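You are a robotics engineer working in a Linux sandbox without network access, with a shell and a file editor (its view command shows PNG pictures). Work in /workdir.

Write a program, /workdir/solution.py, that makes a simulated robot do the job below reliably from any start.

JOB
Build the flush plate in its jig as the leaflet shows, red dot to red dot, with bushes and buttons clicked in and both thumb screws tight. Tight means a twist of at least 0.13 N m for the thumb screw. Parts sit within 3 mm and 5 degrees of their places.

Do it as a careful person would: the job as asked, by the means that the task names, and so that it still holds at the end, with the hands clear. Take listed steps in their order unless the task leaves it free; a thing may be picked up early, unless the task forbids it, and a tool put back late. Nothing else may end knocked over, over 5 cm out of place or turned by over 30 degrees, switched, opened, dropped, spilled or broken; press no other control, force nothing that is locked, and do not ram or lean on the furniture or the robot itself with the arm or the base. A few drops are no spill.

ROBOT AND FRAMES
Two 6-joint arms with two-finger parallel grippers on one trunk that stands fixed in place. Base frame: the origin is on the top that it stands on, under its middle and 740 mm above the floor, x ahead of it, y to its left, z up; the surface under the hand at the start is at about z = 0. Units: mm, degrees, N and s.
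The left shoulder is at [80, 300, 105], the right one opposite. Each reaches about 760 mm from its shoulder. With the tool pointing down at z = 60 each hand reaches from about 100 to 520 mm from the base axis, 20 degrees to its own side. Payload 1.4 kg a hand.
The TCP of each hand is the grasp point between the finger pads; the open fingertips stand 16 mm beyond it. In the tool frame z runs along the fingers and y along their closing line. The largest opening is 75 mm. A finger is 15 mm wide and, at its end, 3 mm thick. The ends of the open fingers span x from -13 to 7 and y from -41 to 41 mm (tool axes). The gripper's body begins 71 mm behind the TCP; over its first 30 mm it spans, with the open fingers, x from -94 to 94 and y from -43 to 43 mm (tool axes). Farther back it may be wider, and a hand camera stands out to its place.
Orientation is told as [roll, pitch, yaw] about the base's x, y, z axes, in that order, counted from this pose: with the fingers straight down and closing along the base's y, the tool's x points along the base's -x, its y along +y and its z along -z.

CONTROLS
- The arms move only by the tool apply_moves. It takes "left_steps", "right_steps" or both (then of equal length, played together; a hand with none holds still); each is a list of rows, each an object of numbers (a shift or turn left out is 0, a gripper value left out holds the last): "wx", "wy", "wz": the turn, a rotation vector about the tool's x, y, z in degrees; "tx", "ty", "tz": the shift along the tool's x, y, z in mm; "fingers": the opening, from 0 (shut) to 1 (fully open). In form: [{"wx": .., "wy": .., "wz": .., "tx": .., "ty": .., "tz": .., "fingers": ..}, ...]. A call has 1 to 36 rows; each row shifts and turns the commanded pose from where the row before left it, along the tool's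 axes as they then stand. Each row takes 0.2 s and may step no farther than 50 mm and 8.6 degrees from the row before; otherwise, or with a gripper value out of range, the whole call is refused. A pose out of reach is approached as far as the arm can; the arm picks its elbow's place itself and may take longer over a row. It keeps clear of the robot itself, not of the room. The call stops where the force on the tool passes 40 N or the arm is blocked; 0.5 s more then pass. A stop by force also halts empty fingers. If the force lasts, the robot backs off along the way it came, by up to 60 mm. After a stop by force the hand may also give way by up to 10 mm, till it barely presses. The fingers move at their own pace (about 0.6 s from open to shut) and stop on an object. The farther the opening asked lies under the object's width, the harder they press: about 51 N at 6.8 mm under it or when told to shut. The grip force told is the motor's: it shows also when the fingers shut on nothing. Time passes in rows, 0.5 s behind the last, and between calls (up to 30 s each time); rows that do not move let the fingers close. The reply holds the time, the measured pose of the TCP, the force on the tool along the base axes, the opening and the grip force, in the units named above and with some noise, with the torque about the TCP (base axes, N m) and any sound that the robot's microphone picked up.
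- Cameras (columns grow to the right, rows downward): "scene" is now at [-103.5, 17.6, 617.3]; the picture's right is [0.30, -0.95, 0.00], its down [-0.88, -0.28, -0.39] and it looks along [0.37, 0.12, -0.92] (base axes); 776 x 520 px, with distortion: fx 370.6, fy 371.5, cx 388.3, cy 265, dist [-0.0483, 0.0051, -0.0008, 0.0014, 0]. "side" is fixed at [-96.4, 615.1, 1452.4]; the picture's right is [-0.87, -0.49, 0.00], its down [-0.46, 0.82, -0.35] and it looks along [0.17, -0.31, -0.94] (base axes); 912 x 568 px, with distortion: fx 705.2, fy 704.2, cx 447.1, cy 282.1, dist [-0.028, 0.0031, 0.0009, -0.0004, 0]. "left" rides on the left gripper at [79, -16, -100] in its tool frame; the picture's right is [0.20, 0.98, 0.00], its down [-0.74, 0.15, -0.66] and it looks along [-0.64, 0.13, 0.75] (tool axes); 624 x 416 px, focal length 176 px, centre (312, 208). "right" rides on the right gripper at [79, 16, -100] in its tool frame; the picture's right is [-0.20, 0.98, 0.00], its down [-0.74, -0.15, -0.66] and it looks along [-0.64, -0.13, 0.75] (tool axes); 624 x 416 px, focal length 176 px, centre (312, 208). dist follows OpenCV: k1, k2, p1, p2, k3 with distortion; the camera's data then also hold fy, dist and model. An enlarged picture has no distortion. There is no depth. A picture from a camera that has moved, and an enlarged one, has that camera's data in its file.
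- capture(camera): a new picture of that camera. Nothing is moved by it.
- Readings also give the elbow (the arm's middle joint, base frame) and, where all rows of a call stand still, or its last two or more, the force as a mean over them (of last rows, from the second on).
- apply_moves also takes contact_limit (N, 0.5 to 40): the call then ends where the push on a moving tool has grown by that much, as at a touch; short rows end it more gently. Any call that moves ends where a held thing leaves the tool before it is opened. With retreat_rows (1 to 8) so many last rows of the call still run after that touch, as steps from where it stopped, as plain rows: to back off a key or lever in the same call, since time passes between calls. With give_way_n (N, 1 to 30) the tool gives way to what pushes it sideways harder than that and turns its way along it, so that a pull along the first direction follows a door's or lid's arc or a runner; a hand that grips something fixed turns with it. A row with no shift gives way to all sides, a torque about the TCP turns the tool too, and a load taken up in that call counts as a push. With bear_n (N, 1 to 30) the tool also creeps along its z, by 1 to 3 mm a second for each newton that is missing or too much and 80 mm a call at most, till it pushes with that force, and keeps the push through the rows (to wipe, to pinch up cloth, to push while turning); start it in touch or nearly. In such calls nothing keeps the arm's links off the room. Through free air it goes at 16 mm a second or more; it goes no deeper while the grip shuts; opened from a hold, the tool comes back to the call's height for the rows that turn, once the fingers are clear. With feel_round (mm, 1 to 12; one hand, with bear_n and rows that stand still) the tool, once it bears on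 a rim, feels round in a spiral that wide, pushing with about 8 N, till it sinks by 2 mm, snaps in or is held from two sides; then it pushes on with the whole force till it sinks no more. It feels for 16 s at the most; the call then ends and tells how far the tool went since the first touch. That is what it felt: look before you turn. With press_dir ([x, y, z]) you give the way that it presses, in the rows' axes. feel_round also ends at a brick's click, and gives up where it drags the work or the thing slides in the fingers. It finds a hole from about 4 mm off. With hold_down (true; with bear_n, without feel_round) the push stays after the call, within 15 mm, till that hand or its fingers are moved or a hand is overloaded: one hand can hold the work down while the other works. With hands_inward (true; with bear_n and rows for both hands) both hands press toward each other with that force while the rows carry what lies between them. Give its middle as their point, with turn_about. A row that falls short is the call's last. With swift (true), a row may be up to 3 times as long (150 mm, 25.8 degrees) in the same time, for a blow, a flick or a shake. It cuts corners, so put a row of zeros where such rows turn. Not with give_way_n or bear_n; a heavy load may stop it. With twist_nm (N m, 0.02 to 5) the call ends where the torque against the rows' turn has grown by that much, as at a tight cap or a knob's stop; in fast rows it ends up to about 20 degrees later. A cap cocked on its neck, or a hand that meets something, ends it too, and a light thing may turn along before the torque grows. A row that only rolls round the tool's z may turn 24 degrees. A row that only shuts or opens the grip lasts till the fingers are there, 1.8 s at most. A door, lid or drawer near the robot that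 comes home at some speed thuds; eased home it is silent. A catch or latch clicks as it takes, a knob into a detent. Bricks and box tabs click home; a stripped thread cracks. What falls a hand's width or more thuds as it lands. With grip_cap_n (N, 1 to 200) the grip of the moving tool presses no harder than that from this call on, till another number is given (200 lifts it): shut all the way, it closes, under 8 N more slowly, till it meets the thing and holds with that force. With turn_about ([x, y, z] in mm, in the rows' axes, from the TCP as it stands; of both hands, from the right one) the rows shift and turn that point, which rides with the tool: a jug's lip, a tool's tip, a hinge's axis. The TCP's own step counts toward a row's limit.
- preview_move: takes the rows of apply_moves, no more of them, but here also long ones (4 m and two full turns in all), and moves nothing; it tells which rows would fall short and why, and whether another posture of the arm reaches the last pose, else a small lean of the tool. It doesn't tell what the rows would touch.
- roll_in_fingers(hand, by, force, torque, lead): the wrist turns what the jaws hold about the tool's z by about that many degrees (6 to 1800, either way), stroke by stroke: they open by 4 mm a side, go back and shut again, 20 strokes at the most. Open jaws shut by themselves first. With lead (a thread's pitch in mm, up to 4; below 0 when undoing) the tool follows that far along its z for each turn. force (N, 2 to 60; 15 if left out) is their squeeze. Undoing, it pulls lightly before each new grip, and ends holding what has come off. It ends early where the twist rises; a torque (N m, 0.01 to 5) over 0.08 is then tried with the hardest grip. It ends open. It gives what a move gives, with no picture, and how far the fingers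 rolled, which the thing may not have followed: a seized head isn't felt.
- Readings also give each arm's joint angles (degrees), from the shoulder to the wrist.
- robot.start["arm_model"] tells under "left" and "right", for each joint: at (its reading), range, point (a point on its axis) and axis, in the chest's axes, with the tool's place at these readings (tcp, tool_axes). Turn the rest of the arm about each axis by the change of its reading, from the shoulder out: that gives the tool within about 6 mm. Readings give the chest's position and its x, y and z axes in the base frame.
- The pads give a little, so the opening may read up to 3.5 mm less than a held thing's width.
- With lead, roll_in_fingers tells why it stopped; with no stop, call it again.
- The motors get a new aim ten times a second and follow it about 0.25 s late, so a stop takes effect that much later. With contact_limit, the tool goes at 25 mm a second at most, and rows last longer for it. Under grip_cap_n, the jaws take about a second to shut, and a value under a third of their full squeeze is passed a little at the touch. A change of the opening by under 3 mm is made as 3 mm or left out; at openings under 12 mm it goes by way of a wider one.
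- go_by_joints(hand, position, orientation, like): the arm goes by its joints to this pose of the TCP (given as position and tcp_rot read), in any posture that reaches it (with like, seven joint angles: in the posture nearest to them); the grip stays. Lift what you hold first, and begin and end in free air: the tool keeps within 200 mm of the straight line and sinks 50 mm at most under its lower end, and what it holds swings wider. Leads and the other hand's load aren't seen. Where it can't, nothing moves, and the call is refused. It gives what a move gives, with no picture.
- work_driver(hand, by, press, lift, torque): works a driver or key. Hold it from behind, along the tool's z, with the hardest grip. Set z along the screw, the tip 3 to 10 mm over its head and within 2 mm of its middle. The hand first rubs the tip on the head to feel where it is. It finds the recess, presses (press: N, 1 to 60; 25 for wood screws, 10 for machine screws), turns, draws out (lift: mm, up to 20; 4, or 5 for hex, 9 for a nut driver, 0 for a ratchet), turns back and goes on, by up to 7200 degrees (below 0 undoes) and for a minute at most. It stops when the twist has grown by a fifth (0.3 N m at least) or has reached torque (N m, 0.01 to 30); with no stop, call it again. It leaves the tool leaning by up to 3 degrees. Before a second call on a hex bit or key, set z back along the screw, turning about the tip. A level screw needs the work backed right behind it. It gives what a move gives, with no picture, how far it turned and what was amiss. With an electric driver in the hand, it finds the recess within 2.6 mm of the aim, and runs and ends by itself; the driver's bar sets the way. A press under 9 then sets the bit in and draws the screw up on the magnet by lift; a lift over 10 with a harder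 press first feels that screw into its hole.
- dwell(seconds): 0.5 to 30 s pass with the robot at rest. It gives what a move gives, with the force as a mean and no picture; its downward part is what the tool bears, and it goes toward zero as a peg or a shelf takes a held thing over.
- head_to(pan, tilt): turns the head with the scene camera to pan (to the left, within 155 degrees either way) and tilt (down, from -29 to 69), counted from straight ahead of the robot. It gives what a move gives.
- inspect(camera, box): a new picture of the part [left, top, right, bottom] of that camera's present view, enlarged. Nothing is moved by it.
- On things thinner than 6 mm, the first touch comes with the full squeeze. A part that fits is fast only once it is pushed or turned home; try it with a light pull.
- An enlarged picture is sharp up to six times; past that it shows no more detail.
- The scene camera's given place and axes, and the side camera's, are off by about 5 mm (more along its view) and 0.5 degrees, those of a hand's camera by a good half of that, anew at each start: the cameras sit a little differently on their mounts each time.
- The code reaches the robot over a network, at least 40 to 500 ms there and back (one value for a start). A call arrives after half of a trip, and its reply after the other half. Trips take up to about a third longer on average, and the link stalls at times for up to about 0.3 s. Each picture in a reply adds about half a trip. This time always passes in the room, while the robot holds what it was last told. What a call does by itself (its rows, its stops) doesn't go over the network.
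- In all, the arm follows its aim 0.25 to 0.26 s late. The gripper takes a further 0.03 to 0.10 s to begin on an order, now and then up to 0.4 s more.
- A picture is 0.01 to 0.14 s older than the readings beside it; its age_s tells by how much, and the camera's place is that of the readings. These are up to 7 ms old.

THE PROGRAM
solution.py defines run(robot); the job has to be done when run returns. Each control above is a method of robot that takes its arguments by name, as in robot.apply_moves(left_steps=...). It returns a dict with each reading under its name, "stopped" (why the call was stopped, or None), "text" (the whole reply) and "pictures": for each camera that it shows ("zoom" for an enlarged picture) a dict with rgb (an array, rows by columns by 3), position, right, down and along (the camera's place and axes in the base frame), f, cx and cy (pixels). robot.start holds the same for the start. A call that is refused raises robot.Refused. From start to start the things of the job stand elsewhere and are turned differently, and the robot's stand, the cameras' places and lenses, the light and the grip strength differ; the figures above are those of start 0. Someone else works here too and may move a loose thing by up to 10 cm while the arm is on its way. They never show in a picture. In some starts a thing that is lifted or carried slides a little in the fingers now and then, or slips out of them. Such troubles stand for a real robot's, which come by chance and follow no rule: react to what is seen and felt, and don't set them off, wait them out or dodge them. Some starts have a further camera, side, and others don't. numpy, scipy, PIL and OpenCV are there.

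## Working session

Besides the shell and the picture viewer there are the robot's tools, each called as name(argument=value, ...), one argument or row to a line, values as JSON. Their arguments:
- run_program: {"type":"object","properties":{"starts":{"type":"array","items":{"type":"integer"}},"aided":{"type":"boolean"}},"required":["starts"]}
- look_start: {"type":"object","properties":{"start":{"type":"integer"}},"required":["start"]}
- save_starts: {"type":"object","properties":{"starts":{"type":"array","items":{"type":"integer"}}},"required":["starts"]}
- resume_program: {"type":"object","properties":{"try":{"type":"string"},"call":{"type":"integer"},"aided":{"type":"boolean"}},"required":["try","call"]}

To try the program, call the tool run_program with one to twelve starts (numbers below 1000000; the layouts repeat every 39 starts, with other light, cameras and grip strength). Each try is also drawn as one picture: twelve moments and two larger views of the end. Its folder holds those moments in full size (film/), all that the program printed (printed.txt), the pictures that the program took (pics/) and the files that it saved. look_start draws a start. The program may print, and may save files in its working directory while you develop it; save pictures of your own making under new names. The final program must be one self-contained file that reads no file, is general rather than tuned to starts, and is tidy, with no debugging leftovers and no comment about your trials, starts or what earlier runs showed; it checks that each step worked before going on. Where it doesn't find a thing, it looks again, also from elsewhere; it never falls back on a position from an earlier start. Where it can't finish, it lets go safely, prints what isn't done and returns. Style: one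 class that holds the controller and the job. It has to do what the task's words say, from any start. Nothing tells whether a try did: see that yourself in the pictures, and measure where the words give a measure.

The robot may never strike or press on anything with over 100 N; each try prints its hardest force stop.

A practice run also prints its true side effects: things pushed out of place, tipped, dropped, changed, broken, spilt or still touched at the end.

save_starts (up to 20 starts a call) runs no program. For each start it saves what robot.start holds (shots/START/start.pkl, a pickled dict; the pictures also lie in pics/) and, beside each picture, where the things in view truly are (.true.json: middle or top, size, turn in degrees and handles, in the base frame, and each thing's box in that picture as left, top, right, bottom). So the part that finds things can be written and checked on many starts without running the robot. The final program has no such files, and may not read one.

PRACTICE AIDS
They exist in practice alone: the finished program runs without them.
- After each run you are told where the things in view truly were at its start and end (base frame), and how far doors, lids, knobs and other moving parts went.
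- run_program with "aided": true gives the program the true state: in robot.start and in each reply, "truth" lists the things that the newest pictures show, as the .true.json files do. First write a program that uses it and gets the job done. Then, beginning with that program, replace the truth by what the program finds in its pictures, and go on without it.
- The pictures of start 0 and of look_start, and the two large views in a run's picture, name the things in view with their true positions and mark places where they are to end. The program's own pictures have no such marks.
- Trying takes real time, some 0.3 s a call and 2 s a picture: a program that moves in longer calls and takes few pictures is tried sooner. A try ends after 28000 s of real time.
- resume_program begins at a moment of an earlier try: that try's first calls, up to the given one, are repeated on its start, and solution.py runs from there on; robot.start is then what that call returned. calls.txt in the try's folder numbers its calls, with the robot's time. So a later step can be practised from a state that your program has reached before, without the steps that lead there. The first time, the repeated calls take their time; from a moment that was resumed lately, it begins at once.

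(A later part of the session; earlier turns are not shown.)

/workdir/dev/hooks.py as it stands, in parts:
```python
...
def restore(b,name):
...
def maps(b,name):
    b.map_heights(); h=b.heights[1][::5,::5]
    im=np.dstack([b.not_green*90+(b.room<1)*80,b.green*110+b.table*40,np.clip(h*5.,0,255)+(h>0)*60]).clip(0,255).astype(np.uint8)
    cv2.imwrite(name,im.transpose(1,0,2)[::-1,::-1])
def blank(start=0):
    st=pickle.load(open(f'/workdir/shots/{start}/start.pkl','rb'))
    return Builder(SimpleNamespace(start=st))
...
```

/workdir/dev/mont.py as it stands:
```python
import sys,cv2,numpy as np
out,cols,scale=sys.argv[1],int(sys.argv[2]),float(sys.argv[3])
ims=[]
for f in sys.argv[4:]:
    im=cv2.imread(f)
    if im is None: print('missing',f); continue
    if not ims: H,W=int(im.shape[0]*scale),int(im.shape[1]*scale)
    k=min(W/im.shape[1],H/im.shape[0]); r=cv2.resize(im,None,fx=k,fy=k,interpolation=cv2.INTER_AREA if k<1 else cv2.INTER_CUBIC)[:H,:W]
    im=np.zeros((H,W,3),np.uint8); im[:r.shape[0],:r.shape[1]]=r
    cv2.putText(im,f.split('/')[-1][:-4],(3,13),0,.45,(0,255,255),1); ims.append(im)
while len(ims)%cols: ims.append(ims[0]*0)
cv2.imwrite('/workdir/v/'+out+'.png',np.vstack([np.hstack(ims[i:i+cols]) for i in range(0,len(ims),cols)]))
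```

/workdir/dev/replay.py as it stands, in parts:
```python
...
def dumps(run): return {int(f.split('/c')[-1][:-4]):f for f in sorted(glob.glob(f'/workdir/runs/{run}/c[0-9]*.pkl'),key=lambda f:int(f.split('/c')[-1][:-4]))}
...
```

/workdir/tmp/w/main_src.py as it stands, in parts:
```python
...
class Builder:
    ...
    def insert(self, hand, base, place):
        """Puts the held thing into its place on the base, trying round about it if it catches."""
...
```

run_program(
  starts=[234,243,246,247,248,251,252,254,255,257,259,261],
  aided=true,
)

```text
start 234: the program ran to its end; ended at 1339 s after 945 calls; force stops 0; side effects: none; picture: runs/044_start234/film.png
truly, at the start (base frame, mm): back frame middle [219.0, 504.0, 16.0], turned 118.0 degrees; face plate middle [494.0, 569.0, 7.0], turned 56.0 degrees; blue push rod middle [393.0, -145.0, 5.0], turned 85.0 degrees; rocker middle [54.0, -149.0, 5.0], turned -70.0 degrees; green push rod middle [213.0, -129.0, 21.0], turned 71.0 degrees; rocker middle [574.0, -177.0, 5.0], turned 170.0 degrees; spring middle [289.0, -40.0, 45.0], turned -90.0 degrees; spring middle [289.0, -80.0, 45.0], turned -90.0 degrees; spring middle [289.0, -120.0, 45.0], turned -90.0 degrees; spring middle [289.0, -160.0, 45.0], turned -90.0 degrees; guide bush middle [422.0, 271.0, 9.0], turned -48.0 degrees; thumb screw middle [169.0, -257.0, 11.0], turned 120.0 degrees; large button middle [467.0, 41.0, 8.0], turned -93.0 degrees; guide bush middle [356.0, -215.0, 9.0], turned 65.0 degrees; thumb screw middle [211.0, -327.0, 11.0], turned 93.0 degrees; small button middle [450.0, -74.0, 8.0], turned 94.0 degrees
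truly, at the end (base frame, mm): back frame middle [295.0, 179.0, 34.0], turned -90.0 degrees; face plate middle [294.0, 179.0, 41.0], turned -90.0 degrees; blue push rod middle [295.0, 241.0, 24.0], turned -178.0 degrees; rocker middle [295.0, 107.0, 46.0], turned -90.0 degrees; green push rod middle [294.0, 117.0, 24.0], turned 164.0 degrees; rocker middle [294.0, 251.0, 46.0], turned 90.0 degrees; spring middle [276.0, 194.0, 37.0], turned -14.0 degrees; spring middle [312.0, 194.0, 37.0], turned -89.0 degrees; spring middle [276.0, 139.0, 37.0], turned -31.0 degrees; spring middle [312.0, 139.0, 37.0], turned 1.0 degrees; guide bush middle [295.0, 241.0, 23.0], turned -78.0 degrees; thumb screw middle [295.0, 293.0, 45.0], turned -156.0 degrees; large button middle [295.0, 222.0, 48.0], turned -90.0 degrees; guide bush middle [295.0, 117.0, 23.0], turned 131.0 degrees; thumb screw middle [295.0, 65.0, 45.0], turned -172.0 degrees; small button middle [295.0, 119.0, 48.0], turned 90.0 degrees
The bush sits in its place and has been pressed hard, but no click was heard.
The flush plate is built.
cpu 75 calls 945

start 243: the program ran to its end; ended at 1765 s after 1261 calls; force stops 0; side effects: none; picture: runs/044_start243/film.png
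truly, at the start (base frame, mm): back frame middle [73.0, 512.0, 16.0], turned -2.0 degrees; face plate middle [320.0, 548.0, 7.0], turned 86.0 degrees; blue push rod middle [236.0, -225.0, 21.0], turned 146.0 degrees; rocker middle [7.0, -190.0, 5.0], turned 98.0 degrees; green push rod middle [39.0, -77.0, 5.0], turned 166.0 degrees; rocker middle [338.0, -179.0, 5.0], turned 176.0 degrees; spring middle [201.0, -64.0, 45.0], turned -88.0 degrees; spring middle [202.0, -104.0, 45.0], turned -88.0 degrees; spring middle [204.0, -144.0, 45.0], turned -88.0 degrees; spring middle [206.0, -184.0, 45.0], turned -88.0 degrees; guide bush middle [54.0, 176.0, 9.0], turned -26.0 degrees; thumb screw middle [254.0, -340.0, 11.0], turned -103.0 degrees; large button middle [378.0, -21.0, 8.0], turned -126.0 degrees; guide bush middle [-10.0, 137.0, 9.0], turned 87.0 degrees; thumb screw middle [250.0, -261.0, 11.0], turned 143.0 degrees; small button middle [421.0, -279.0, 8.0], turned 77.0 degrees
truly, at the end (base frame, mm): back frame middle [195.0, 180.0, 34.0], turned -90.0 degrees; face plate middle [195.0, 181.0, 41.0], turned -90.0 degrees; blue push rod middle [194.0, 242.0, 24.0], turned -161.0 degrees; rocker middle [194.0, 108.0, 46.0], turned -89.0 degrees; green push rod middle [195.0, 118.0, 24.0], turned -48.0 degrees; rocker middle [194.0, 252.0, 46.0], turned 88.0 degrees; spring middle [176.0, 194.0, 37.0], turned -103.0 degrees; spring middle [212.0, 195.0, 37.0], turned -14.0 degrees; spring middle [178.0, 140.0, 37.0], turned -27.0 degrees; spring middle [213.0, 141.0, 37.0], turned -120.0 degrees; guide bush middle [195.0, 118.0, 23.0], turned 134.0 degrees; thumb screw middle [195.0, 66.0, 45.0], turned -72.0 degrees; large button middle [195.0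, 223.0, 48.0], turned -90.0 degrees; guide bush middle [195.0, 242.0, 23.0], turned -160.0 degrees; thumb screw middle [195.0, 294.0, 45.0], turned 86.0 degrees; small button middle [195.0, 120.0, 48.0], turned 91.0 degrees
The flush plate is built.
cpu 175 calls 1261

start 246: the program ran to its end; ended at 1675 s after 1177 calls; force stops 0; side effects: none; picture: runs/044_start246/film.png
truly, at the start (base frame, mm): back frame middle [142.0, 510.0, 16.0], turned -9.0 degrees; face plate middle [425.0, 549.0, 7.0], turned -55.0 degrees; blue push rod middle [328.0, -300.0, 5.0], turned 35.0 degrees; rocker middle [134.0, 4.0, 5.0], turned 142.0 degrees; green push rod middle [88.0, -148.0, 6.0], turned -18.0 degrees; rocker middle [538.0, -170.0, 5.0], turned 80.0 degrees; spring middle [289.0, -40.0, 45.0], turned -90.0 degrees; spring middle [289.0, -80.0, 45.0], turned -90.0 degrees; spring middle [289.0, -120.0, 45.0], turned -90.0 degrees; spring middle [289.0, -160.0, 45.0], turned -90.0 degrees; guide bush middle [455.0, -6.0, 9.0], turned 157.0 degrees; thumb screw middle [145.0, -104.0, 11.0], turned 124.0 degrees; large button middle [412.0, -95.0, 8.0], turned 38.0 degrees; guide bush middle [463.0, 214.0, 9.0], turned 23.0 degrees; thumb screw middle [395.0, -217.0, 11.0], turned 38.0 degrees; small button middle [484.0, -317.0, 8.0], turned -154.0 degrees
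truly, at the end (base frame, mm): back frame middle [295.0, 180.0, 34.0], turned -90.0 degrees; face plate middle [295.0, 181.0, 41.0], turned -90.0 degrees; blue push rod middle [294.0, 242.0, 24.0], turned 139.0 degrees; rocker middle [294.0, 252.0, 46.0], turned 90.0 degrees; green push rod middle [295.0, 118.0, 24.0], turned 105.0 degrees; rocker middle [295.0, 108.0, 46.0], turned -90.0 degrees; spring middle [278.0, 194.0, 37.0], turned -58.0 degrees; spring middle [313.0, 194.0, 37.0], turned -14.0 degrees; spring middle [277.0, 140.0, 37.0], turned -120.0 degrees; spring middle [313.0, 140.0, 37.0], turned -118.0 degrees; guide bush middle [295.0, 118.0, 23.0], turned -109.0 degrees; thumb screw middle [295.0, 294.0, 45.0], turned -178.0 degrees; large button middle [295.0, 223.0, 48.0], turned -90.0 degrees; guide bush middle [295.0, 242.0, 23.0], turned -134.0 degrees; thumb screw middle [296.0, 66.0, 45.0], turned -169.0 degrees; small button middle [295.0, 120.0, 48.0], turned -90.0 degrees
The flush plate is built.
cpu 259 calls 1177

start 247: the program ran to its end; ended at 1320 s after 823 calls; force stops 0; side effects: none; picture: runs/044_start247/film.png
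truly, at the start (base frame, mm): back frame middle [145.0, 570.0, 16.0], turned -151.0 degrees; face plate middle [475.0, 688.0, 7.0], turned -150.0 degrees; blue push rod middle [104.0, 67.0, 5.0], turned 99.0 degrees; rocker middle [37.0, -109.0, 5.0], turned -111.0 degrees; green push rod middle [131.0, -30.0, 5.0], turned 166.0 degrees; rocker middle [414.0, 116.0, 5.0], turned 151.0 degrees; spring middle [289.0, 60.0, 45.0], turned -90.0 degrees; spring middle [289.0, 20.0, 45.0], turned -90.0 degrees; spring middle [289.0, -20.0, 45.0], turned -90.0 degrees; spring middle [289.0, -60.0, 45.0], turned -90.0 degrees; guide bush middle [171.0, -52.0, 9.0], turned 171.0 degrees; thumb screw middle [390.0, 170.0, 11.0], turned 104.0 degrees; large button middle [440.0, -14.0, 8.0], turned 133.0 degrees; guide bush middle [558.0, -33.0, 9.0], turned 97.0 degrees; thumb screw middle [191.0, 62.0, 11.0], turned 179.0 degrees; small button middle [473.0, 284.0, 8.0], turned -40.0 degrees
truly, at the end (base frame, mm): back frame middle [295.0, 280.0, 34.0], turned -90.0 degrees; face plate middle [295.0, 279.0, 41.0], turned -90.0 degrees; blue push rod middle [294.0, 341.0, 24.0], turned 123.0 degrees; rocker middle [296.0, 207.0, 46.0], turned -90.0 degrees; green push rod middle [295.0, 217.0, 24.0], turned -40.0 degrees; rocker middle [294.0, 351.0, 46.0], turned 90.0 degrees; spring middle [277.0, 294.0, 37.0], turned -5.0 degrees; spring middle [312.0, 293.0, 37.0], turned 11.0 degrees; spring middle [276.0, 239.0, 37.0], turned -89.0 degrees; spring middle [312.0, 240.0, 37.0], turned -30.0 degrees; guide bush middle [295.0, 342.0, 23.0], turned 106.0 degrees; thumb screw middle [296.0, 166.0, 45.0], turned 104.0 degrees; large button middle [295.0, 323.0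, 48.0], turned -90.0 degrees; guide bush middle [295.0, 218.0, 23.0], turned -87.0 degrees; thumb screw middle [294.0, 394.0, 45.0], turned 154.0 degrees; small button middle [295.0, 220.0, 48.0], turned -90.0 degrees
The flush plate is built.
cpu 81 calls 823

start 248: the program ran to its end; ended at 1262 s after 845 calls; force stops 0; side effects: none; picture: runs/044_start248/film.png
truly, at the start (base frame, mm): back frame middle [107.0, 611.0, 16.0], turned 145.0 degrees; face plate middle [387.0, 608.0, 7.0], turned -84.0 degrees; blue push rod middle [180.0, 106.0, 5.0], turned -160.0 degrees; rocker middle [167.0, -203.0, 5.0], turned -88.0 degrees; green push rod middle [351.0, -213.0, 5.0], turned 168.0 degrees; rocker middle [416.0, -211.0, 5.0], turned 15.0 degrees; spring middle [289.0, 60.0, 45.0], turned -90.0 degrees; spring middle [289.0, 20.0, 45.0], turned -90.0 degrees; spring middle [289.0, -20.0, 45.0], turned -90.0 degrees; spring middle [289.0, -60.0, 45.0], turned -90.0 degrees; guide bush middle [160.0, 186.0, 9.0], turned -87.0 degrees; thumb screw middle [197.0, 190.0, 11.0], turned -87.0 degrees; large button middle [492.0, -115.0, 8.0], turned 35.0 degrees; guide bush middle [413.0, 250.0, 9.0], turned -145.0 degrees; thumb screw middle [400.0, 151.0, 11.0], turned 106.0 degrees; small button middle [416.0, 51.0, 8.0], turned -166.0 degrees
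truly, at the end (base frame, mm): back frame middle [295.0, 280.0, 34.0], turned -90.0 degrees; face plate middle [296.0, 279.0, 41.0], turned -90.0 degrees; blue push rod middle [295.0, 341.0, 24.0], turned 172.0 degrees; rocker middle [295.0, 351.0, 46.0], turned 90.0 degrees; green push rod middle [295.0, 217.0, 24.0], turned -10.0 degrees; rocker middle [296.0, 207.0, 46.0], turned -90.0 degrees; spring middle [277.0, 294.0, 37.0], turned -60.0 degrees; spring middle [313.0, 293.0, 37.0], turned -90.0 degrees; spring middle [277.0, 239.0, 37.0], turned -89.0 degrees; spring middle [313.0, 239.0, 37.0], turned -31.0 degrees; guide bush middle [295.0, 218.0, 23.0], turned -40.0 degrees; thumb screw middle [296.0, 166.0, 45.0], turned 119.0 degrees; large button middle [295.0, 322.0, 48.0], turned -89.0 degrees; guide bush middle [295.0, 342.0, 23.0], turned -143.0 degrees; thumb screw middle [295.0, 394.0, 45.0], turned 154.0 degrees; small button middle [295.0, 220.0, 48.0], turned 90.0 degrees
The flush plate is built.
cpu 63 calls 845

start 251: the program ran to its end; ended at 1289 s after 879 calls; force stops 0; side effects: none; picture: runs/044_start251/film.png
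truly, at the start (base frame, mm): back frame middle [185.0, 399.0, 16.0], turned 84.0 degrees; face plate middle [446.0, 546.0, 7.0], turned -88.0 degrees; blue push rod middle [383.0, -161.0, 5.0], turned -17.0 degrees; rocker middle [438.0, -275.0, 5.0], turned -86.0 degrees; green push rod middle [323.0, -112.0, 5.0], turned 76.0 degrees; rocker middle [502.0, -321.0, 5.0], turned 154.0 degrees; spring middle [249.0, -185.0, 45.0], turned -98.0 degrees; spring middle [244.0, -224.0, 45.0], turned -98.0 degrees; spring middle [239.0, -264.0, 45.0], turned -98.0 degrees; spring middle [233.0, -304.0, 45.0], turned -98.0 degrees; guide bush middle [451.0, -204.0, 9.0], turned 179.0 degrees; thumb screw middle [506.0, -213.0, 11.0], turned -166.0 degrees; large button middle [408.0, -413.0, 8.0], turned 159.0 degrees; guide bush middle [177.0, -26.0, 9.0], turned -149.0 degrees; thumb screw middle [406.0, -107.0, 11.0], turned 153.0 degrees; small button middle [359.0, -242.0, 8.0], turned 6.0 degrees
truly, at the end (base frame, mm): back frame middle [295.0, 80.0, 34.0], turned -90.0 degrees; face plate middle [294.0, 80.0, 41.0], turned -90.0 degrees; blue push rod middle [294.0, 142.0, 24.0], turned 120.0 degrees; rocker middle [293.0, 152.0, 46.0], turned 90.0 degrees; green push rod middle [294.0, 18.0, 24.0], turned 180.0 degrees; rocker middle [294.0, 8.0, 46.0], turned -90.0 degrees; spring middle [276.0, 93.0, 37.0], turned -120.0 degrees; spring middle [312.0, 94.0, 37.0], turned -35.0 degrees; spring middle [276.0, 40.0, 37.0], turned 15.0 degrees; spring middle [312.0, 40.0, 37.0], turned -92.0 degrees; guide bush middle [294.0, 142.0, 23.0], turned -6.0 degrees; thumb screw middle [295.0, -34.0, 45.0], turned 162.0 degrees; large button middle [295.0,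 123.0, 48.0], turned -90.0 degrees; guide bush middle [295.0, 18.0, 23.0], turned -88.0 degrees; thumb screw middle [294.0, 194.0, 45.0], turned 16.0 degrees; small button middle [295.0, 20.0, 48.0], turned 90.0 degrees
The flush plate is built.
cpu 74 calls 879

start 252: the program ran to its end; ended at 1330 s after 762 calls; force stops 1, the hardest at 47 N; side effects: flush plate leaflet is still touched; picture: runs/044_start252/film.png
truly, at the start (base frame, mm): back frame middle [104.0, 581.0, 16.0], turned -103.0 degrees; face plate middle [387.0, 562.0, 7.0], turned 120.0 degrees; blue push rod middle [178.0, 86.0, 5.0], turned -147.0 degrees; rocker middle [379.0, 55.0, 5.0], turned 22.0 degrees; green push rod middle [443.0, -247.0, 5.0], turned -66.0 degrees; rocker middle [86.0, 128.0, 5.0], turned 69.0 degrees; spring middle [289.0, 60.0, 45.0], turned -90.0 degrees; spring middle [289.0, 20.0, 45.0], turned -90.0 degrees; spring middle [289.0, -20.0, 45.0], turned -90.0 degrees; spring middle [289.0, -60.0, 45.0], turned -90.0 degrees; guide bush middle [476.0, 79.0, 9.0], turned 106.0 degrees; thumb screw middle [388.0, 102.0, 11.0], turned -81.0 degrees; large button middle [482.0, 277.0, 8.0], turned -130.0 degrees; guide bush middle [360.0, -10.0, 9.0], turned -119.0 degrees; thumb screw middle [400.0, -108.0, 11.0], turned 72.0 degrees; small button middle [444.0, -181.0, 8.0], turned 13.0 degrees
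truly, at the end (base frame, mm): back frame middle [295.0, 280.0, 34.0], turned -90.0 degrees; face plate middle [295.0, 281.0, 41.0], turned -90.0 degrees; blue push rod middle [294.0, 342.0, 24.0], turned 139.0 degrees; rocker middle [295.0, 208.0, 46.0], turned -90.0 degrees; green push rod middle [295.0, 218.0, 24.0], turned 148.0 degrees; rocker middle [295.0, 353.0, 46.0], turned 90.0 degrees; spring middle [276.0, 294.0, 37.0], turned -59.0 degrees; spring middle [313.0, 293.0, 37.0], turned -74.0 degrees; spring middle [277.0, 240.0, 37.0], turned -96.0 degrees; spring middle [313.0, 240.0, 37.0], turned -37.0 degrees; guide bush middle [295.0, 218.0, 23.0], turned -43.0 degrees; thumb screw middle [294.0, 394.0, 45.0], turned 116.0 degrees; large button middle [295.0, 323.0, 49.0], turned -90.0 degrees; guide bush middle [295.0, 342.0, 23.0], turned -142.0 degrees; thumb screw middle [296.0, 166.0, 45.0], turned 154.0 degrees; small button middle [444.0, -181.0, 8.0], turned 13.0 degrees
KeyError('too many setbacks')
cpu 92 calls 762

start 254: the program ran to its end; ended at 1208 s after 853 calls; force stops 0; side effects: none; picture: runs/044_start254/film.png
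truly, at the start (base frame, mm): back frame middle [244.0, 593.0, 16.0], turned -75.0 degrees; face plate middle [508.0, 540.0, 7.0], turned -30.0 degrees; blue push rod middle [367.0, -322.0, 5.0], turned -108.0 degrees; rocker middle [392.0, -241.0, 5.0], turned 65.0 degrees; green push rod middle [180.0, -178.0, 5.0], turned 31.0 degrees; rocker middle [457.0, 7.0, 5.0], turned 76.0 degrees; spring middle [295.0, -50.0, 45.0], turned -90.0 degrees; spring middle [295.0, -90.0, 45.0], turned -90.0 degrees; spring middle [296.0, -130.0, 45.0], turned -90.0 degrees; spring middle [296.0, -170.0, 45.0], turned -90.0 degrees; guide bush middle [145.0, 45.0, 9.0], turned 111.0 degrees; thumb screw middle [445.0, -241.0, 11.0], turned 64.0 degrees; large button middle [466.0, 144.0, 8.0], turned -64.0 degrees; guide bush middle [539.0, -78.0, 9.0], turned 178.0 degrees; thumb screw middle [457.0, -301.0, 11.0], turned 147.0 degrees; small button middle [457.0, -141.0, 8.0], turned 153.0 degrees
truly, at the end (base frame, mm): back frame middle [295.0, 181.0, 34.0], turned -90.0 degrees; face plate middle [295.0, 181.0, 41.0], turned -90.0 degrees; blue push rod middle [295.0, 242.0, 24.0], turned 149.0 degrees; rocker middle [295.0, 108.0, 46.0], turned -90.0 degrees; green push rod middle [295.0, 118.0, 24.0], turned 92.0 degrees; rocker middle [294.0, 252.0, 46.0], turned 90.0 degrees; spring middle [277.0, 194.0, 37.0], turned -87.0 degrees; spring middle [314.0, 195.0, 37.0], turned -89.0 degrees; spring middle [277.0, 140.0, 37.0], turned -91.0 degrees; spring middle [313.0, 140.0, 37.0], turned -105.0 degrees; guide bush middle [295.0, 243.0, 23.0], turned 4.0 degrees; thumb screw middle [295.0, 67.0, 45.0], turned -165.0 degrees; large button middle [295.0, 224.0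, 48.0], turned -90.0 degrees; guide bush middle [295.0, 119.0, 23.0], turned -123.0 degrees; thumb screw middle [295.0, 295.0, 45.0], turned 160.0 degrees; small button middle [295.0, 121.0, 48.0], turned -90.0 degrees
The flush plate is built.
cpu 66 calls 853

start 255: the program ran to its end; ended at 1234 s after 829 calls; force stops 0; side effects: none; picture: runs/044_start255/film.png
truly, at the start (base frame, mm): back frame middle [161.0, 555.0, 16.0], turned 36.0 degrees; face plate middle [455.0, 654.0, 7.0], turned -108.0 degrees; blue push rod middle [476.0, 171.0, 5.0], turned -151.0 degrees; rocker middle [508.0, -23.0, 5.0], turned 130.0 degrees; green push rod middle [480.0, -129.0, 5.0], turned -30.0 degrees; rocker middle [603.0, -114.0, 5.0], turned -127.0 degrees; spring middle [289.0, 60.0, 45.0], turned -90.0 degrees; spring middle [289.0, 20.0, 45.0], turned -90.0 degrees; spring middle [289.0, -20.0, 45.0], turned -90.0 degrees; spring middle [289.0, -60.0, 45.0], turned -90.0 degrees; guide bush middle [459.0, 327.0, 9.0], turned -44.0 degrees; thumb screw middle [195.0, -104.0, 11.0], turned 123.0 degrees; large button middle [414.0, -9.0, 8.0], turned 93.0 degrees; guide bush middle [474.0, 287.0, 9.0], turned 165.0 degrees; thumb screw middle [358.0, -192.0, 11.0], turned -47.0 degrees; small button middle [109.0, 118.0, 8.0], turned -164.0 degrees
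truly, at the end (base frame, mm): back frame middle [295.0, 280.0, 34.0], turned -90.0 degrees; face plate middle [295.0, 280.0, 41.0], turned -90.0 degrees; blue push rod middle [294.0, 342.0, 24.0], turned 170.0 degrees; rocker middle [294.0, 352.0, 46.0], turned 90.0 degrees; green push rod middle [296.0, 218.0, 24.0], turned 162.0 degrees; rocker middle [295.0, 207.0, 46.0], turned -90.0 degrees; spring middle [277.0, 294.0, 37.0], turned -89.0 degrees; spring middle [313.0, 294.0, 37.0], turned -89.0 degrees; spring middle [277.0, 240.0, 37.0], turned -89.0 degrees; spring middle [313.0, 240.0, 37.0], turned 0.0 degrees; thumb screw middle [295.0, 394.0, 45.0], turned 104.0 degrees; large button middle [295.0, 323.0, 48.0], turned 90.0 degrees; thumb screw middle [296.0, 166.0, 45.0], turned 74.0 degrees; small button middle [295.0, 220.0, 48.0], turned -90.0 degrees; parts board middle [265.0, -40.0, 20.0], turned -90.0 degrees
The flush plate is built.
cpu 67 calls 829

start 257: the program ran to its end; ended at 1395 s after 780 calls; force stops 0; side effects: none; picture: runs/044_start257/film.png
truly, at the start (base frame, mm): back frame middle [223.0, 544.0, 16.0], turned 62.0 degrees; face plate middle [458.0, 388.0, 7.0], turned 99.0 degrees; blue push rod middle [331.0, -64.0, 5.0], turned 22.0 degrees; rocker middle [567.0, -230.0, 5.0], turned 38.0 degrees; green push rod middle [391.0, -256.0, 5.0], turned -37.0 degrees; rocker middle [497.0, -40.0, 5.0], turned -77.0 degrees; spring middle [261.0, -29.0, 45.0], turned -84.0 degrees; spring middle [265.0, -69.0, 45.0], turned -84.0 degrees; spring middle [269.0, -109.0, 45.0], turned -84.0 degrees; spring middle [274.0, -149.0, 45.0], turned -84.0 degrees; guide bush middle [89.0, -132.0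, 9.0], turned 84.0 degrees; thumb screw middle [252.0, -298.0, 11.0], turned -17.0 degrees; large button middle [459.0, 87.0, 8.0], turned -109.0 degrees; guide bush middle [313.0, -297.0, 9.0], turned 151.0 degrees; thumb screw middle [271.0, -339.0, 11.0], turned -13.0 degrees; small button middle [410.0, -130.0, 8.0], turned 66.0 degrees
truly, at the end (base frame, mm): back frame middle [295.0, 180.0, 34.0], turned -90.0 degrees; face plate middle [294.0, 181.0, 41.0], turned -90.0 degrees; blue push rod middle [294.0, 242.0, 24.0], turned 159.0 degrees; rocker middle [293.0, 252.0, 46.0], turned 89.0 degrees; green push rod middle [294.0, 118.0, 24.0], turned 63.0 degrees; rocker middle [294.0, 108.0, 46.0], turned -88.0 degrees; spring middle [276.0, 194.0, 37.0], turned -58.0 degrees; spring middle [312.0, 194.0, 37.0], turned -46.0 degrees; spring middle [276.0, 140.0, 37.0], turned -105.0 degrees; spring middle [312.0, 140.0, 37.0], turned 14.0 degrees; guide bush middle [294.0, 242.0, 23.0], turned 35.0 degrees; thumb screw middle [294.0, 294.0, 45.0], turned 109.0 degrees; large button middle [294.0, 223.0, 48.0], turned -90.0 degrees; guide bush middle [295.0, 118.0, 23.0], turned -168.0 degrees; thumb screw middle [295.0, 66.0, 45.0], turned -170.0 degrees; small button middle [295.0, 120.0, 48.0], turned 90.0 degrees
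The flush plate is built.
cpu 63 calls 780

start 259: the program ran to its end; ended at 1649 s after 895 calls; force stops 0; side effects: none; picture: runs/044_start259/film.png
truly, at the start (base frame, mm): back frame middle [147.0, 33.0, 16.0], turned -100.0 degrees; face plate middle [531.0, 151.0, 7.0], turned -150.0 degrees; blue push rod middle [75.0, -545.0, 5.0], turned -145.0 degrees; rocker middle [457.0, -735.0, 5.0], turned -136.0 degrees; green push rod middle [406.0, -692.0, 5.0], turned 11.0 degrees; rocker middle [484.0, -523.0, 5.0], turned -40.0 degrees; spring middle [275.0, -449.0, 45.0], turned -85.0 degrees; spring middle [278.0, -489.0, 45.0], turned -85.0 degrees; spring middle [282.0, -529.0, 45.0], turned -85.0 degrees; spring middle [285.0, -569.0, 45.0], turned -85.0 degrees; guide bush middle [469.0, -251.0, 9.0], turned 71.0 degrees; thumb screw middle [175.0, -341.0, 15.0], turned 173.0 degrees; large button middle [473.0, -363.0, 8.0], turned 35.0 degrees; guide bush middle [246.0, -722.0, 9.0], turned 89.0 degrees; thumb screw middle [365.0, -428.0, 11.0], turned 127.0 degrees; small button middle [382.0, -530.0, 8.0], turned 95.0 degrees
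truly, at the end (base frame, mm): back frame middle [295.0, -220.0, 34.0], turned -90.0 degrees; face plate middle [295.0, -221.0, 41.0], turned -90.0 degrees; blue push rod middle [295.0, -158.0, 24.0], turned 125.0 degrees; rocker middle [295.0, -293.0, 46.0], turned -90.0 degrees; green push rod middle [295.0, -283.0, 24.0], turned 30.0 degrees; rocker middle [295.0, -148.0, 46.0], turned 91.0 degrees; spring middle [313.0, -261.0, 37.0], turned 11.0 degrees; spring middle [277.0, -261.0, 37.0], turned -71.0 degrees; spring middle [276.0, -207.0, 37.0], turned -40.0 degrees; spring middle [313.0, -207.0, 37.0], turned -74.0 degrees; guide bush middle [295.0, -158.0, 23.0], turned 63.0 degrees; thumb screw middle [295.0, -334.0, 45.0], turned -39.0 degrees; large button middle [295.0, -177.0, 48.0], turned 90.0 degrees; thumb screw middle [294.0, -106.0, 45.0], turned 162.0 degrees; small button middle [295.0, -280.0, 48.0], turned 90.0 degrees; parts board middle [260.0, -551.0, 20.0], turned -85.0 degrees
The flush plate is built.
cpu 135 calls 895

start 261: the program ran to its end; ended at 1499 s after 885 calls; force stops 0; side effects: none; picture: runs/044_start261/film.png
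truly, at the start (base frame, mm): back frame middle [238.0, 106.0, 16.0], turned -71.0 degrees; face plate middle [443.0, 69.0, 7.0], turned 103.0 degrees; blue push rod middle [463.0, -182.0, 5.0], turned 96.0 degrees; rocker middle [193.0, -711.0, 5.0], turned -85.0 degrees; green push rod middle [463.0, -475.0, 5.0], turned -110.0 degrees; rocker middle [125.0, -567.0, 5.0], turned -90.0 degrees; spring middle [289.0, -440.0, 45.0], turned -90.0 degrees; spring middle [289.0, -480.0, 45.0], turned -90.0 degrees; spring middle [289.0, -520.0, 45.0], turned -90.0 degrees; spring middle [289.0, -560.0, 45.0], turned -90.0 degrees; guide bush middle [57.0, -489.0, 9.0], turned 69.0 degrees; thumb screw middle [502.0, -559.0, 11.0], turned -10.0 degrees; large button middle [458.0, -379.0, 8.0], turned -136.0 degrees; guide bush middle [477.0, -605.0, 9.0], turned 125.0 degrees; thumb screw middle [240.0, -601.0, 27.0], turned -82.0 degrees; small button middle [409.0, -538.0, 8.0], turned -179.0 degrees
truly, at the end (base frame, mm): back frame middle [296.0, -221.0, 34.0], turned -90.0 degrees; face plate middle [296.0, -221.0, 41.0], turned -90.0 degrees; blue push rod middle [295.0, -159.0, 24.0], turned -7.0 degrees; rocker middle [296.0, -293.0, 46.0], turned -90.0 degrees; green push rod middle [296.0, -283.0, 24.0], turned 7.0 degrees; rocker middle [296.0, -148.0, 46.0], turned 90.0 degrees; spring middle [277.0, -260.0, 37.0], turned -77.0 degrees; spring middle [313.0, -260.0, 37.0], turned -20.0 degrees; spring middle [277.0, -207.0, 37.0], turned -14.0 degrees; spring middle [313.0, -206.0, 37.0], turned -60.0 degrees; guide bush middle [296.0, -159.0, 23.0], turned 46.0 degrees; thumb screw middle [295.0, -335.0, 45.0], turned -142.0 degrees; large button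 middle [296.0, -178.0, 48.0], turned -90.0 degrees; guide bush middle [295.0, -283.0, 23.0], turned -63.0 degrees; thumb screw middle [296.0, -107.0, 45.0], turned -107.0 degrees; small button middle [295.0, -281.0, 48.0], turned -90.0 degrees
The flush plate is built.
cpu 150 calls 885
```

```bash
cd /workdir/runs; for s in 234 243 246 247 248 251 254 255 257 259 261; do echo == $s; grep -E "SETBACK|SHOVED|leant|pop|crack|thud" 044_start$s/log.txt | cut -c1-200 | head -8; done; echo; awk -F'[][]' '{split($2,a," "); if (a[1]>=728) print}' 044_start252/log.txt | grep -vE "jig  OK|frame  OK|rack  OK" | cut -c1-330 | head -60
```

```text
== 234
[ 350  405.2] SETBACK put in a rocker : something holds the right hand back
[ 379  453.8] SHOVED [  76.  -151.8    4.4] tilt 2.3 yaw -66.8
== 243
[ 183  243.4] SETBACK put in a bush : the left arm falls short
[ 212  297.1] SETBACK put in a bush : the left arm falls short
[ 237  323.3] SETBACK put in a bush : something holds the left hand back
[ 251  356.6] SHOVED [ 43.8 178.2   8. ] tilt 0.4 yaw 2.6
[ 267  373.8] SETBACK put in a bush : something holds the left hand back
[ 290  421.4] SHOVED [-46.1 190.4   8. ] tilt 0.2 yaw -3.3
[ 340  474.4] SETBACK put in a blue rod : the fingers have not got hold of the blue rod
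[ 501  695.0] SETBACK put in a rocker : the rocker cannot be put in as it is held
== 246
[ 405  491.7] SETBACK put in a bush : no bush is found
== 247
[ 505  664.6] SHOVED [397.1 109.7  11.1] tilt 90.1 yaw -63.7
== 248
== 251
== 254
== 255
[ 131  141.4]   apply l 1   -> [295.3 217.4  38.8] F [-2.2 -0.5  2. ] w 16.5 55.3  {'heard': 'pop'}
== 257
== 259
[ 387  582.0] SETBACK put in a spring : no grasp takes the spring to its place
[ 394  604.0] SETBACK put in a spring : no grasp takes the spring to its place
== 261
[ 412  579.9] SETBACK put in a spring : no grasp takes the spring to its place
[ 418  602.5] SETBACK put in a spring : no grasp takes the spring to its place

[ 728 1245.5] see l plate  OK sup 0.92 seen 0.43 chi 0.7 d [ 0.3 -0.1  0.1  0.1 -0.1  0.1] [294.1 280.7  33.7] tilt 0.0 yaw -89.9
[ 728 1245.5] see l large button held OK sup 0.77 seen 0.88 chi 0.4 d [-0.6 -0.1  0.7  0.  -0.1 -0. ] [295.  323.9  59. ] tilt 0.3 yaw 90.1
[ 728 1245.5] TRUTH large button l est-true [ 0.9  1.1 -0.7] deep 1.1 side 1.2 tilt 0  0.3 
[ 729 1245.5]   apply l 1   -> [293.5 320.7  77.7] F [ 0.9 -0.7  0.6] w 57.9 36.2  
[ 730 1247.2]   apply l 4   -> [294.  321.5  69.1] F [-0.1  0.8 -0.6] w 57.9 36.6  
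[ 731 1248.8]   apply l 4   -> [294.  321.6  64.3] F [0.6 0.  2.4] w 57.9 36.6  
[ 731 1250.5] SINK large button True from [-1.  -0.3 12.6] to [-0.5  0.6 -0.8] early 1.0
[ 732 1250.5]   apply l 1   -> [294.  321.7  64.3] F [1.4 0.  2.5] w 57.9 36.4  
[ 733 1251.5]   apply l 1  f=68 -> [294.2 321.1  64.2] F [4.1 1.7 2. ] w 68.0 0.1  
[ 734 1252.7]   apply l 5   -> [292.9 321.6 108.1] F [-1.7 -0.7 -2.4] w 68.0 0.1  
[ 735 1254.6] see l rack  NO sup 0.00 seen 0.00 chi 0.0 d [0. 0. 0. 0. 0. 0.] [264.6 -40.1  -0. ] tilt 0.1 yaw -89.9
[ 735 1254.6] see l frame  NO sup 0.00 seen 0.00 chi 0.0 d [0. 0. 0. 0. 0. 0.] [295.2 279.9  17.7] tilt 0.0 yaw -89.9
[ 735 1254.6] see l plate  OK sup 0.82 seen 0.69 chi 0.6 d [-0.1  0.3  0.   0.   0.1  0. ] [294.3 280.7  33.7] tilt 0.0 yaw -89.9
[ 736 1254.6] see l large button  OK sup 0.79 seen 1.00 chi 0.3 d [-0.5  0.5  0.   0.  -1.1  0.2] [294.6 324.   40.8] tilt 1.1 yaw -89.7
[ 736 1254.6] DONE fit large button False [-0.3  0.3  0.1] tilt 1.1 yaw 0.2
[ 736 1254.6] DUMP c736.pkl
[ 736 1254.6] STEP fit small button
[ 736 1254.6] SHOVE small button [619.8 261.9  -0.2] tilt 1.4 yaw 91.9 left cost 5.4 q [ -6.  56.  54.  39.   1. -71.] tilt 31 [658.7 277.1  17.6] -> [538.9 244.9  17.6]
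[ 737 1254.6]   apply l 29  f=75 -> [683.2 280.2 150.5] F [-6.6  0.1  7.8] w 75.0 1.2  
[ 738 1265.8]   apply l 5  f=75 -> [687.3 280.9 152.5] F [-0.7  0.2  1.5] w 74.8 0.1 stopped in row 5 (left hand): the arm was blocked (hand on something outside); the commanded pose is now the measured one {'stops so far': 1, 'stopped in row 5 (left hand)': 'the arm was blocked (hand on something outside); the commanded pose is
[ 738 1268.2] SETBACK put in a small button : stopped in row 5 (left hand): the arm was blocked (hand on something outside); the commanded pose is now the measured one
[ 739 1268.2]   apply l 1   -> [687.2 280.7 152.7] F [-3.5 -0.6  0.4] w 74.8 0.0  {'stops so far': 1}
[ 740 1269.3]   apply l 5   -> [679.7 281.  160. ] F [-14.8   1.1  -5.6] w 74.8 0.0  {'stops so far': 1}
[ 741 1271.1]   apply l 1  f=75 -> [679.5 280.8 160.9] F [-4.5  0.3 -1.8] w 74.8 0.1  {'stops so far': 1}
[ 742 1272.1] see l jig  NO sup 0.00 seen 0.00 chi 0.0 d [0. 0. 0. 0. 0. 0.] [294.6 279.7  -0.2] tilt 0.0 yaw -89.9
[ 742 1272.1] see l rack  NO sup 0.00 seen 0.00 chi 0.0 d [0. 0. 0. 0. 0. 0.] [264.6 -40.1  -0. ] tilt 0.1 yaw -89.9
[ 742 1272.1] see l frame  NO sup 0.00 seen 0.00 chi 0.0 d [0. 0. 0. 0. 0. 0.] [295.2 279.9  17.7] tilt 0.0 yaw -89.9
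[ 742 1272.1] see l plate  NO sup 0.00 seen 0.00 chi 0.0 d [0. 0. 0. 0. 0. 0.] [294.3 280.7  33.7] tilt 0.0 yaw -89.9
[ 742 1272.1] STEP fit small button
[ 742 1272.1] SHOVE small button [619.8 261.9  -0.2] tilt 1.4 yaw 91.9 left cost 6.0 q [ -6.  56.  54.  39.   1. -71.] tilt 31 [658.7 277.1  17.6] -> [538.9 244.9  17.6]
[ 743 1272.1]   apply l 5  f=75 -> [690.9 279.2 154.9] F [-1.4 -0.8 13.1] w 75.0 0.5  {'stops so far': 1}
[ 744 1278.6]   apply l 5  f=75 -> [692.6 279.5 156.9] F [-6.1  0.6 -1.8] w 74.8 0.3 stopped in row 5 (left hand): the arm was blocked (hand on something outside); the commanded pose is now the measured one {'stops so far': 2, 'stopped in row 5 (left hand)': 'the arm was blocked (hand on something outside); the commanded pose is
[ 744 1281.1] SETBACK put in a small button : stopped in row 5 (left hand): the arm was blocked (hand on something outside); the commanded pose is now the measured one
[ 745 1281.1]   apply l 1   -> [692.1 279.4 157. ] F [-7.4  1.6 -1.8] w 74.8 0.2  {'stops so far': 2}
[ 746 1282.1]   apply l 5   -> [683.6 279.8 164.2] F [-7.   0.  -2.8] w 74.8 0.0  {'stops so far': 2}
[ 747 1283.9]   apply l 1  f=75 -> [683.7 279.8 164.4] F [-4.   0.8 -1.5] w 74.8 0.1  {'stops so far': 2}
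[ 748 1285.0] see l jig  NO sup 0.00 seen 0.00 chi 0.0 d [0. 0. 0. 0. 0. 0.] [294.6 279.7  -0.2] tilt 0.0 yaw -89.9
[ 748 1285.0] see l rack  NO sup 0.00 seen 0.00 chi 0.0 d [0. 0. 0. 0. 0. 0.] [264.6 -40.1  -0. ] tilt 0.1 yaw -89.9
[ 748 1285.0] see l frame  NO sup 0.00 seen 0.00 chi 0.0 d [0. 0. 0. 0. 0. 0.] [295.2 279.9  17.7] tilt 0.0 yaw -89.9
[ 748 1285.0] see l plate  NO sup 0.00 seen 0.00 chi 0.0 d [0. 0. 0. 0. 0. 0.] [294.3 280.7  33.7] tilt 0.0 yaw -89.9
[ 748 1285.0] STEP fit small button
[ 748 1285.0] SHOVE small button [619.8 261.9  -0.2] tilt 1.4 yaw 91.9 left cost 6.6 q [ -6.  56.  54.  39.   1. -71.] tilt 31 [658.7 277.1  17.6] -> [538.9 244.9  17.6]
[ 749 1285.0]   apply l 5  f=75 -> [692.  278.  156.3] F [-1.6 -1.  13.2] w 75.0 0.9  {'stops so far': 2}
[ 750 1292.3]   apply l 5  f=75 -> [693.8 278.7 158.3] F [-9.8  0.9 -2.1] w 74.8 0.3 stopped in row 5 (left hand): the arm was blocked (hand on something outside); the commanded pose is now the measured one {'stops so far': 3, 'stopped in row 5 (left hand)': 'the arm was blocked (hand on something outside); the commanded pose is
[ 750 1294.6] SETBACK put in a small button : stopped in row 5 (left hand): the arm was blocked (hand on something outside); the commanded pose is now the measured one
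[ 751 1294.6]   apply l 1   -> [693.3 278.6 158.4] F [-8.4  0.5 -1.8] w 74.8 0.3  {'stops so far': 3}
[ 752 1295.6]   apply l 4   -> [685.9 278.5 165. ] F [-12.4   1.6  -4.2] w 74.8 0.0  {'stops so far': 3}
[ 753 1297.2]   apply l 1  f=75 -> [685.9 278.7 165.4] F [-3.9 -0.2 -0.4] w 74.8 0.0  {'stops so far': 3}
[ 754 1298.2] see l jig  NO sup 0.00 seen 0.00 chi 0.0 d [0. 0. 0. 0. 0. 0.] [294.6 279.7  -0.2] tilt 0.0 yaw -89.9
[ 754 1298.2] see l rack  NO sup 0.00 seen 0.00 chi 0.0 d [0. 0. 0. 0. 0. 0.] [264.6 -40.1  -0. ] tilt 0.1 yaw -89.9
[ 754 1298.2] see l frame  NO sup 0.00 seen 0.00 chi 0.0 d [0. 0. 0. 0. 0. 0.] [295.2 279.9  17.7] tilt 0.0 yaw -89.9
[ 754 1298.2] see l plate  NO sup 0.00 seen 0.00 chi 0.0 d [0. 0. 0. 0. 0. 0.] [294.3 280.7  33.7] tilt 0.0 yaw -89.9
[ 754 1298.2] STEP fit small button
[ 754 1298.2] SHOVE small button [619.8 261.9  -0.2] tilt 1.4 yaw 91.9 left cost 7.0 q [-13.  56.  56.  43.  46. 106.] tilt 52 [653.  256.1  24.4] -> [529.  256.   24.4]
[ 755 1298.2]   apply l 34  f=75 -> [636.6 259.4 101.5] F [-12.1  -1.4   6.5] w 74.2 0.1  {'stops so far': 3}
[ 756 1311.3]   apply l 1  f=75 -> [638.3 259.3 101. ] F [-24.7   2.3  11.2] w 74.2 0.0  {'stops so far': 3}
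[ 756 1312.3] SETBACK put in a small button : the left arm falls short
[ 757 1312.3]   apply l 1   -> [646.2 262.3 108.1] F [-19.9  -3.8  14.1] w 74.0 0.1  {'stops so far': 3}
[ 758 1313.4]   apply l 5   -> [646.1 262.5 110. ] F [-19.   -2.2   9.1] w 74.0 0.0  {'stops so far': 3}
[ 759 1315.2]   apply l 1  f=75 -> [646.1 262.5 110. ] F [-20.1  -0.6   8.7] w 74.0 0.0  {'stops so far': 3}
```

View /workdir/runs/044_start252/film.png

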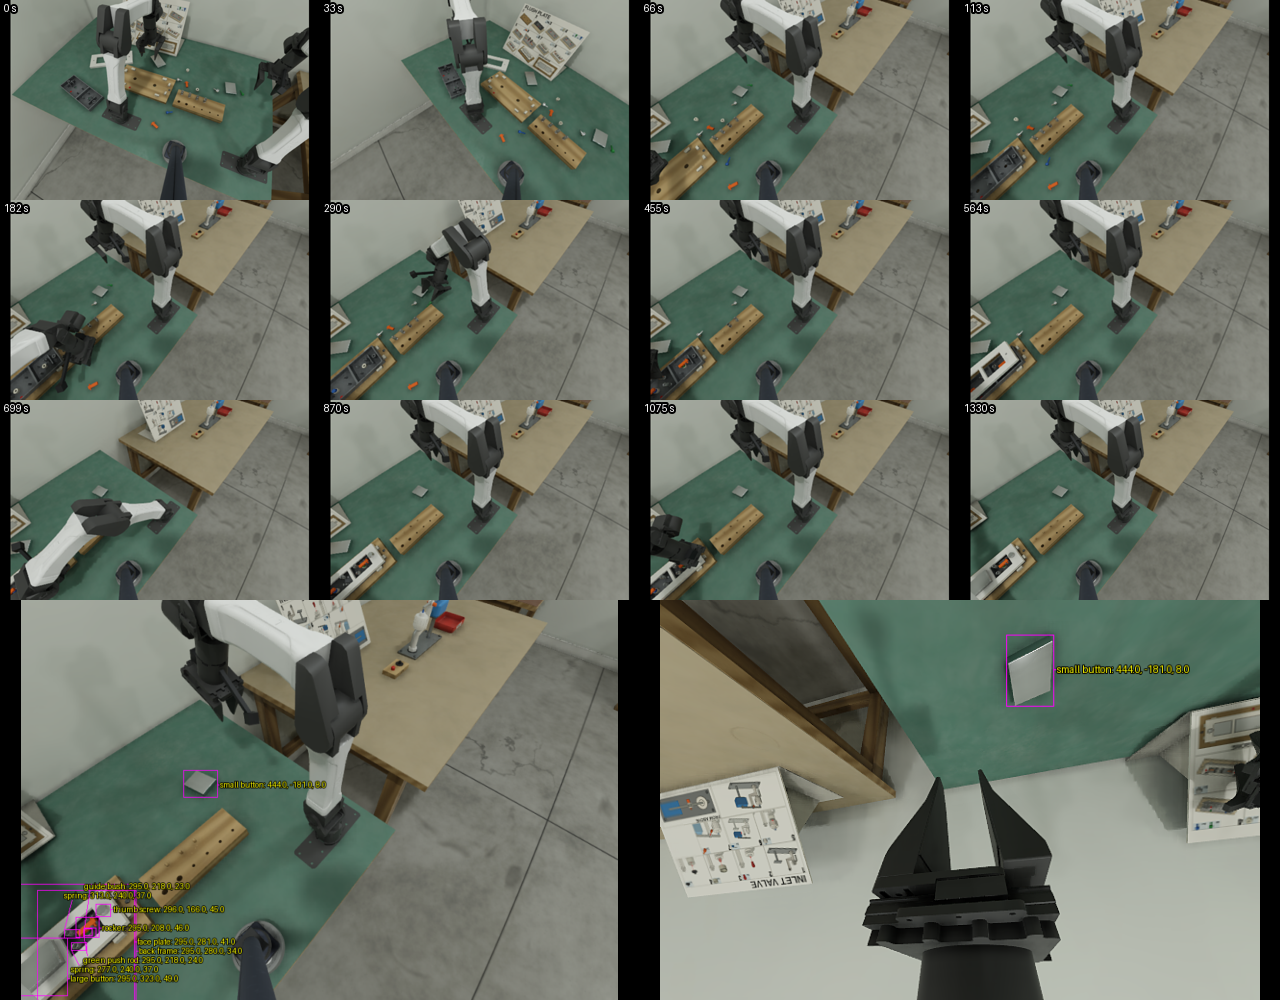

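```bash
cd /workdir/tmp/w; grep -E "recognise.*button|DONE survey" ../../runs/044_start252/log.txt | cut -c1-200 | head; python3 - <<'E'
import sys; sys.path.insert(0,'/workdir/dev')
from replay import *
ims=[]
for run in ('044_start252','044_start246','044_start259','044_start261'):
    b=blank(); D=dumps(run); restore(b,D[min(D)]); maps(b,f'm_{run[-3:]}.png')
E
python3 /workdir/dev/mont.py out 4 1.0 m_252.png m_246.png m_259.png m_261.png; python3 /workdir/dev/mont.py out2 3 0.8 ../../runs/044_start252/o/000[2-9].jpg
```

```text
[   4    1.7] recognise 2 [105. 575.] frame -> frame [104.1 581.4  -0. ] tilt 0.1 yaw -103.6 frame:0.85(0.86,1) frame:0.79(0.78,1) large button:0.56(0.44,1)
[   5    1.7] recognise 2 [635. 260.] frame -> small button [635.8 261.   -0.2] tilt 0.8 yaw 98.4 small button:0.66(0.67,1) large button:0.63(0.50,1) small button:0.63(0.65,1)
[   6    1.7] recognise 2 [ 450. -185.] frame -> small button [ 443.9 -181.1   -0.2] tilt 0.2 yaw 13.0 small button:0.81(0.82,1) small button:0.79(0.81,1) small button:0.78(0.72,1)
[   6    1.7] recognise 2 [475. 260.] frame -> None  small button:0.65(0.63,1) small button:0.64(0.59,1) large button:0.63(0.56,1)
[   6    1.7] recognise 2 [305. 645.] frame -> None  large button:0.66(0.56,1) large button:0.65(0.53,1) large button:0.64(0.51,1)
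[   6    1.7] recognise 2 [420. 445.] frame -> None  small button:0.56(0.35,1) small button:0.56(0.34,1) large button:0.55(0.28,1)
[   8   12.0] recognise 8 [ 450. -185.] frame -> small button [ 445.3 -181.7   -0.2] tilt 0.3 yaw 13.4 small button:0.82(0.80,1) small button:0.82(0.79,1) small button:0.78(0.72,1)
[   8   12.0] recognise 8 [305. 645.] frame -> None  large button:0.54(0.56,1) large button:0.53(0.47,1) large button:0.51(0.51,1)
[   8   12.0] recognise 8 [360. 680.] frame -> None  large button:0.55(0.58,1) large button:0.52(0.53,1) large button:0.52(0.46,1)
[   8   12.0] recognise 8 [475. 255.] frame -> None  small button:0.62(0.61,1) large button:0.61(0.57,1) small button:0.60(0.56,1)
```

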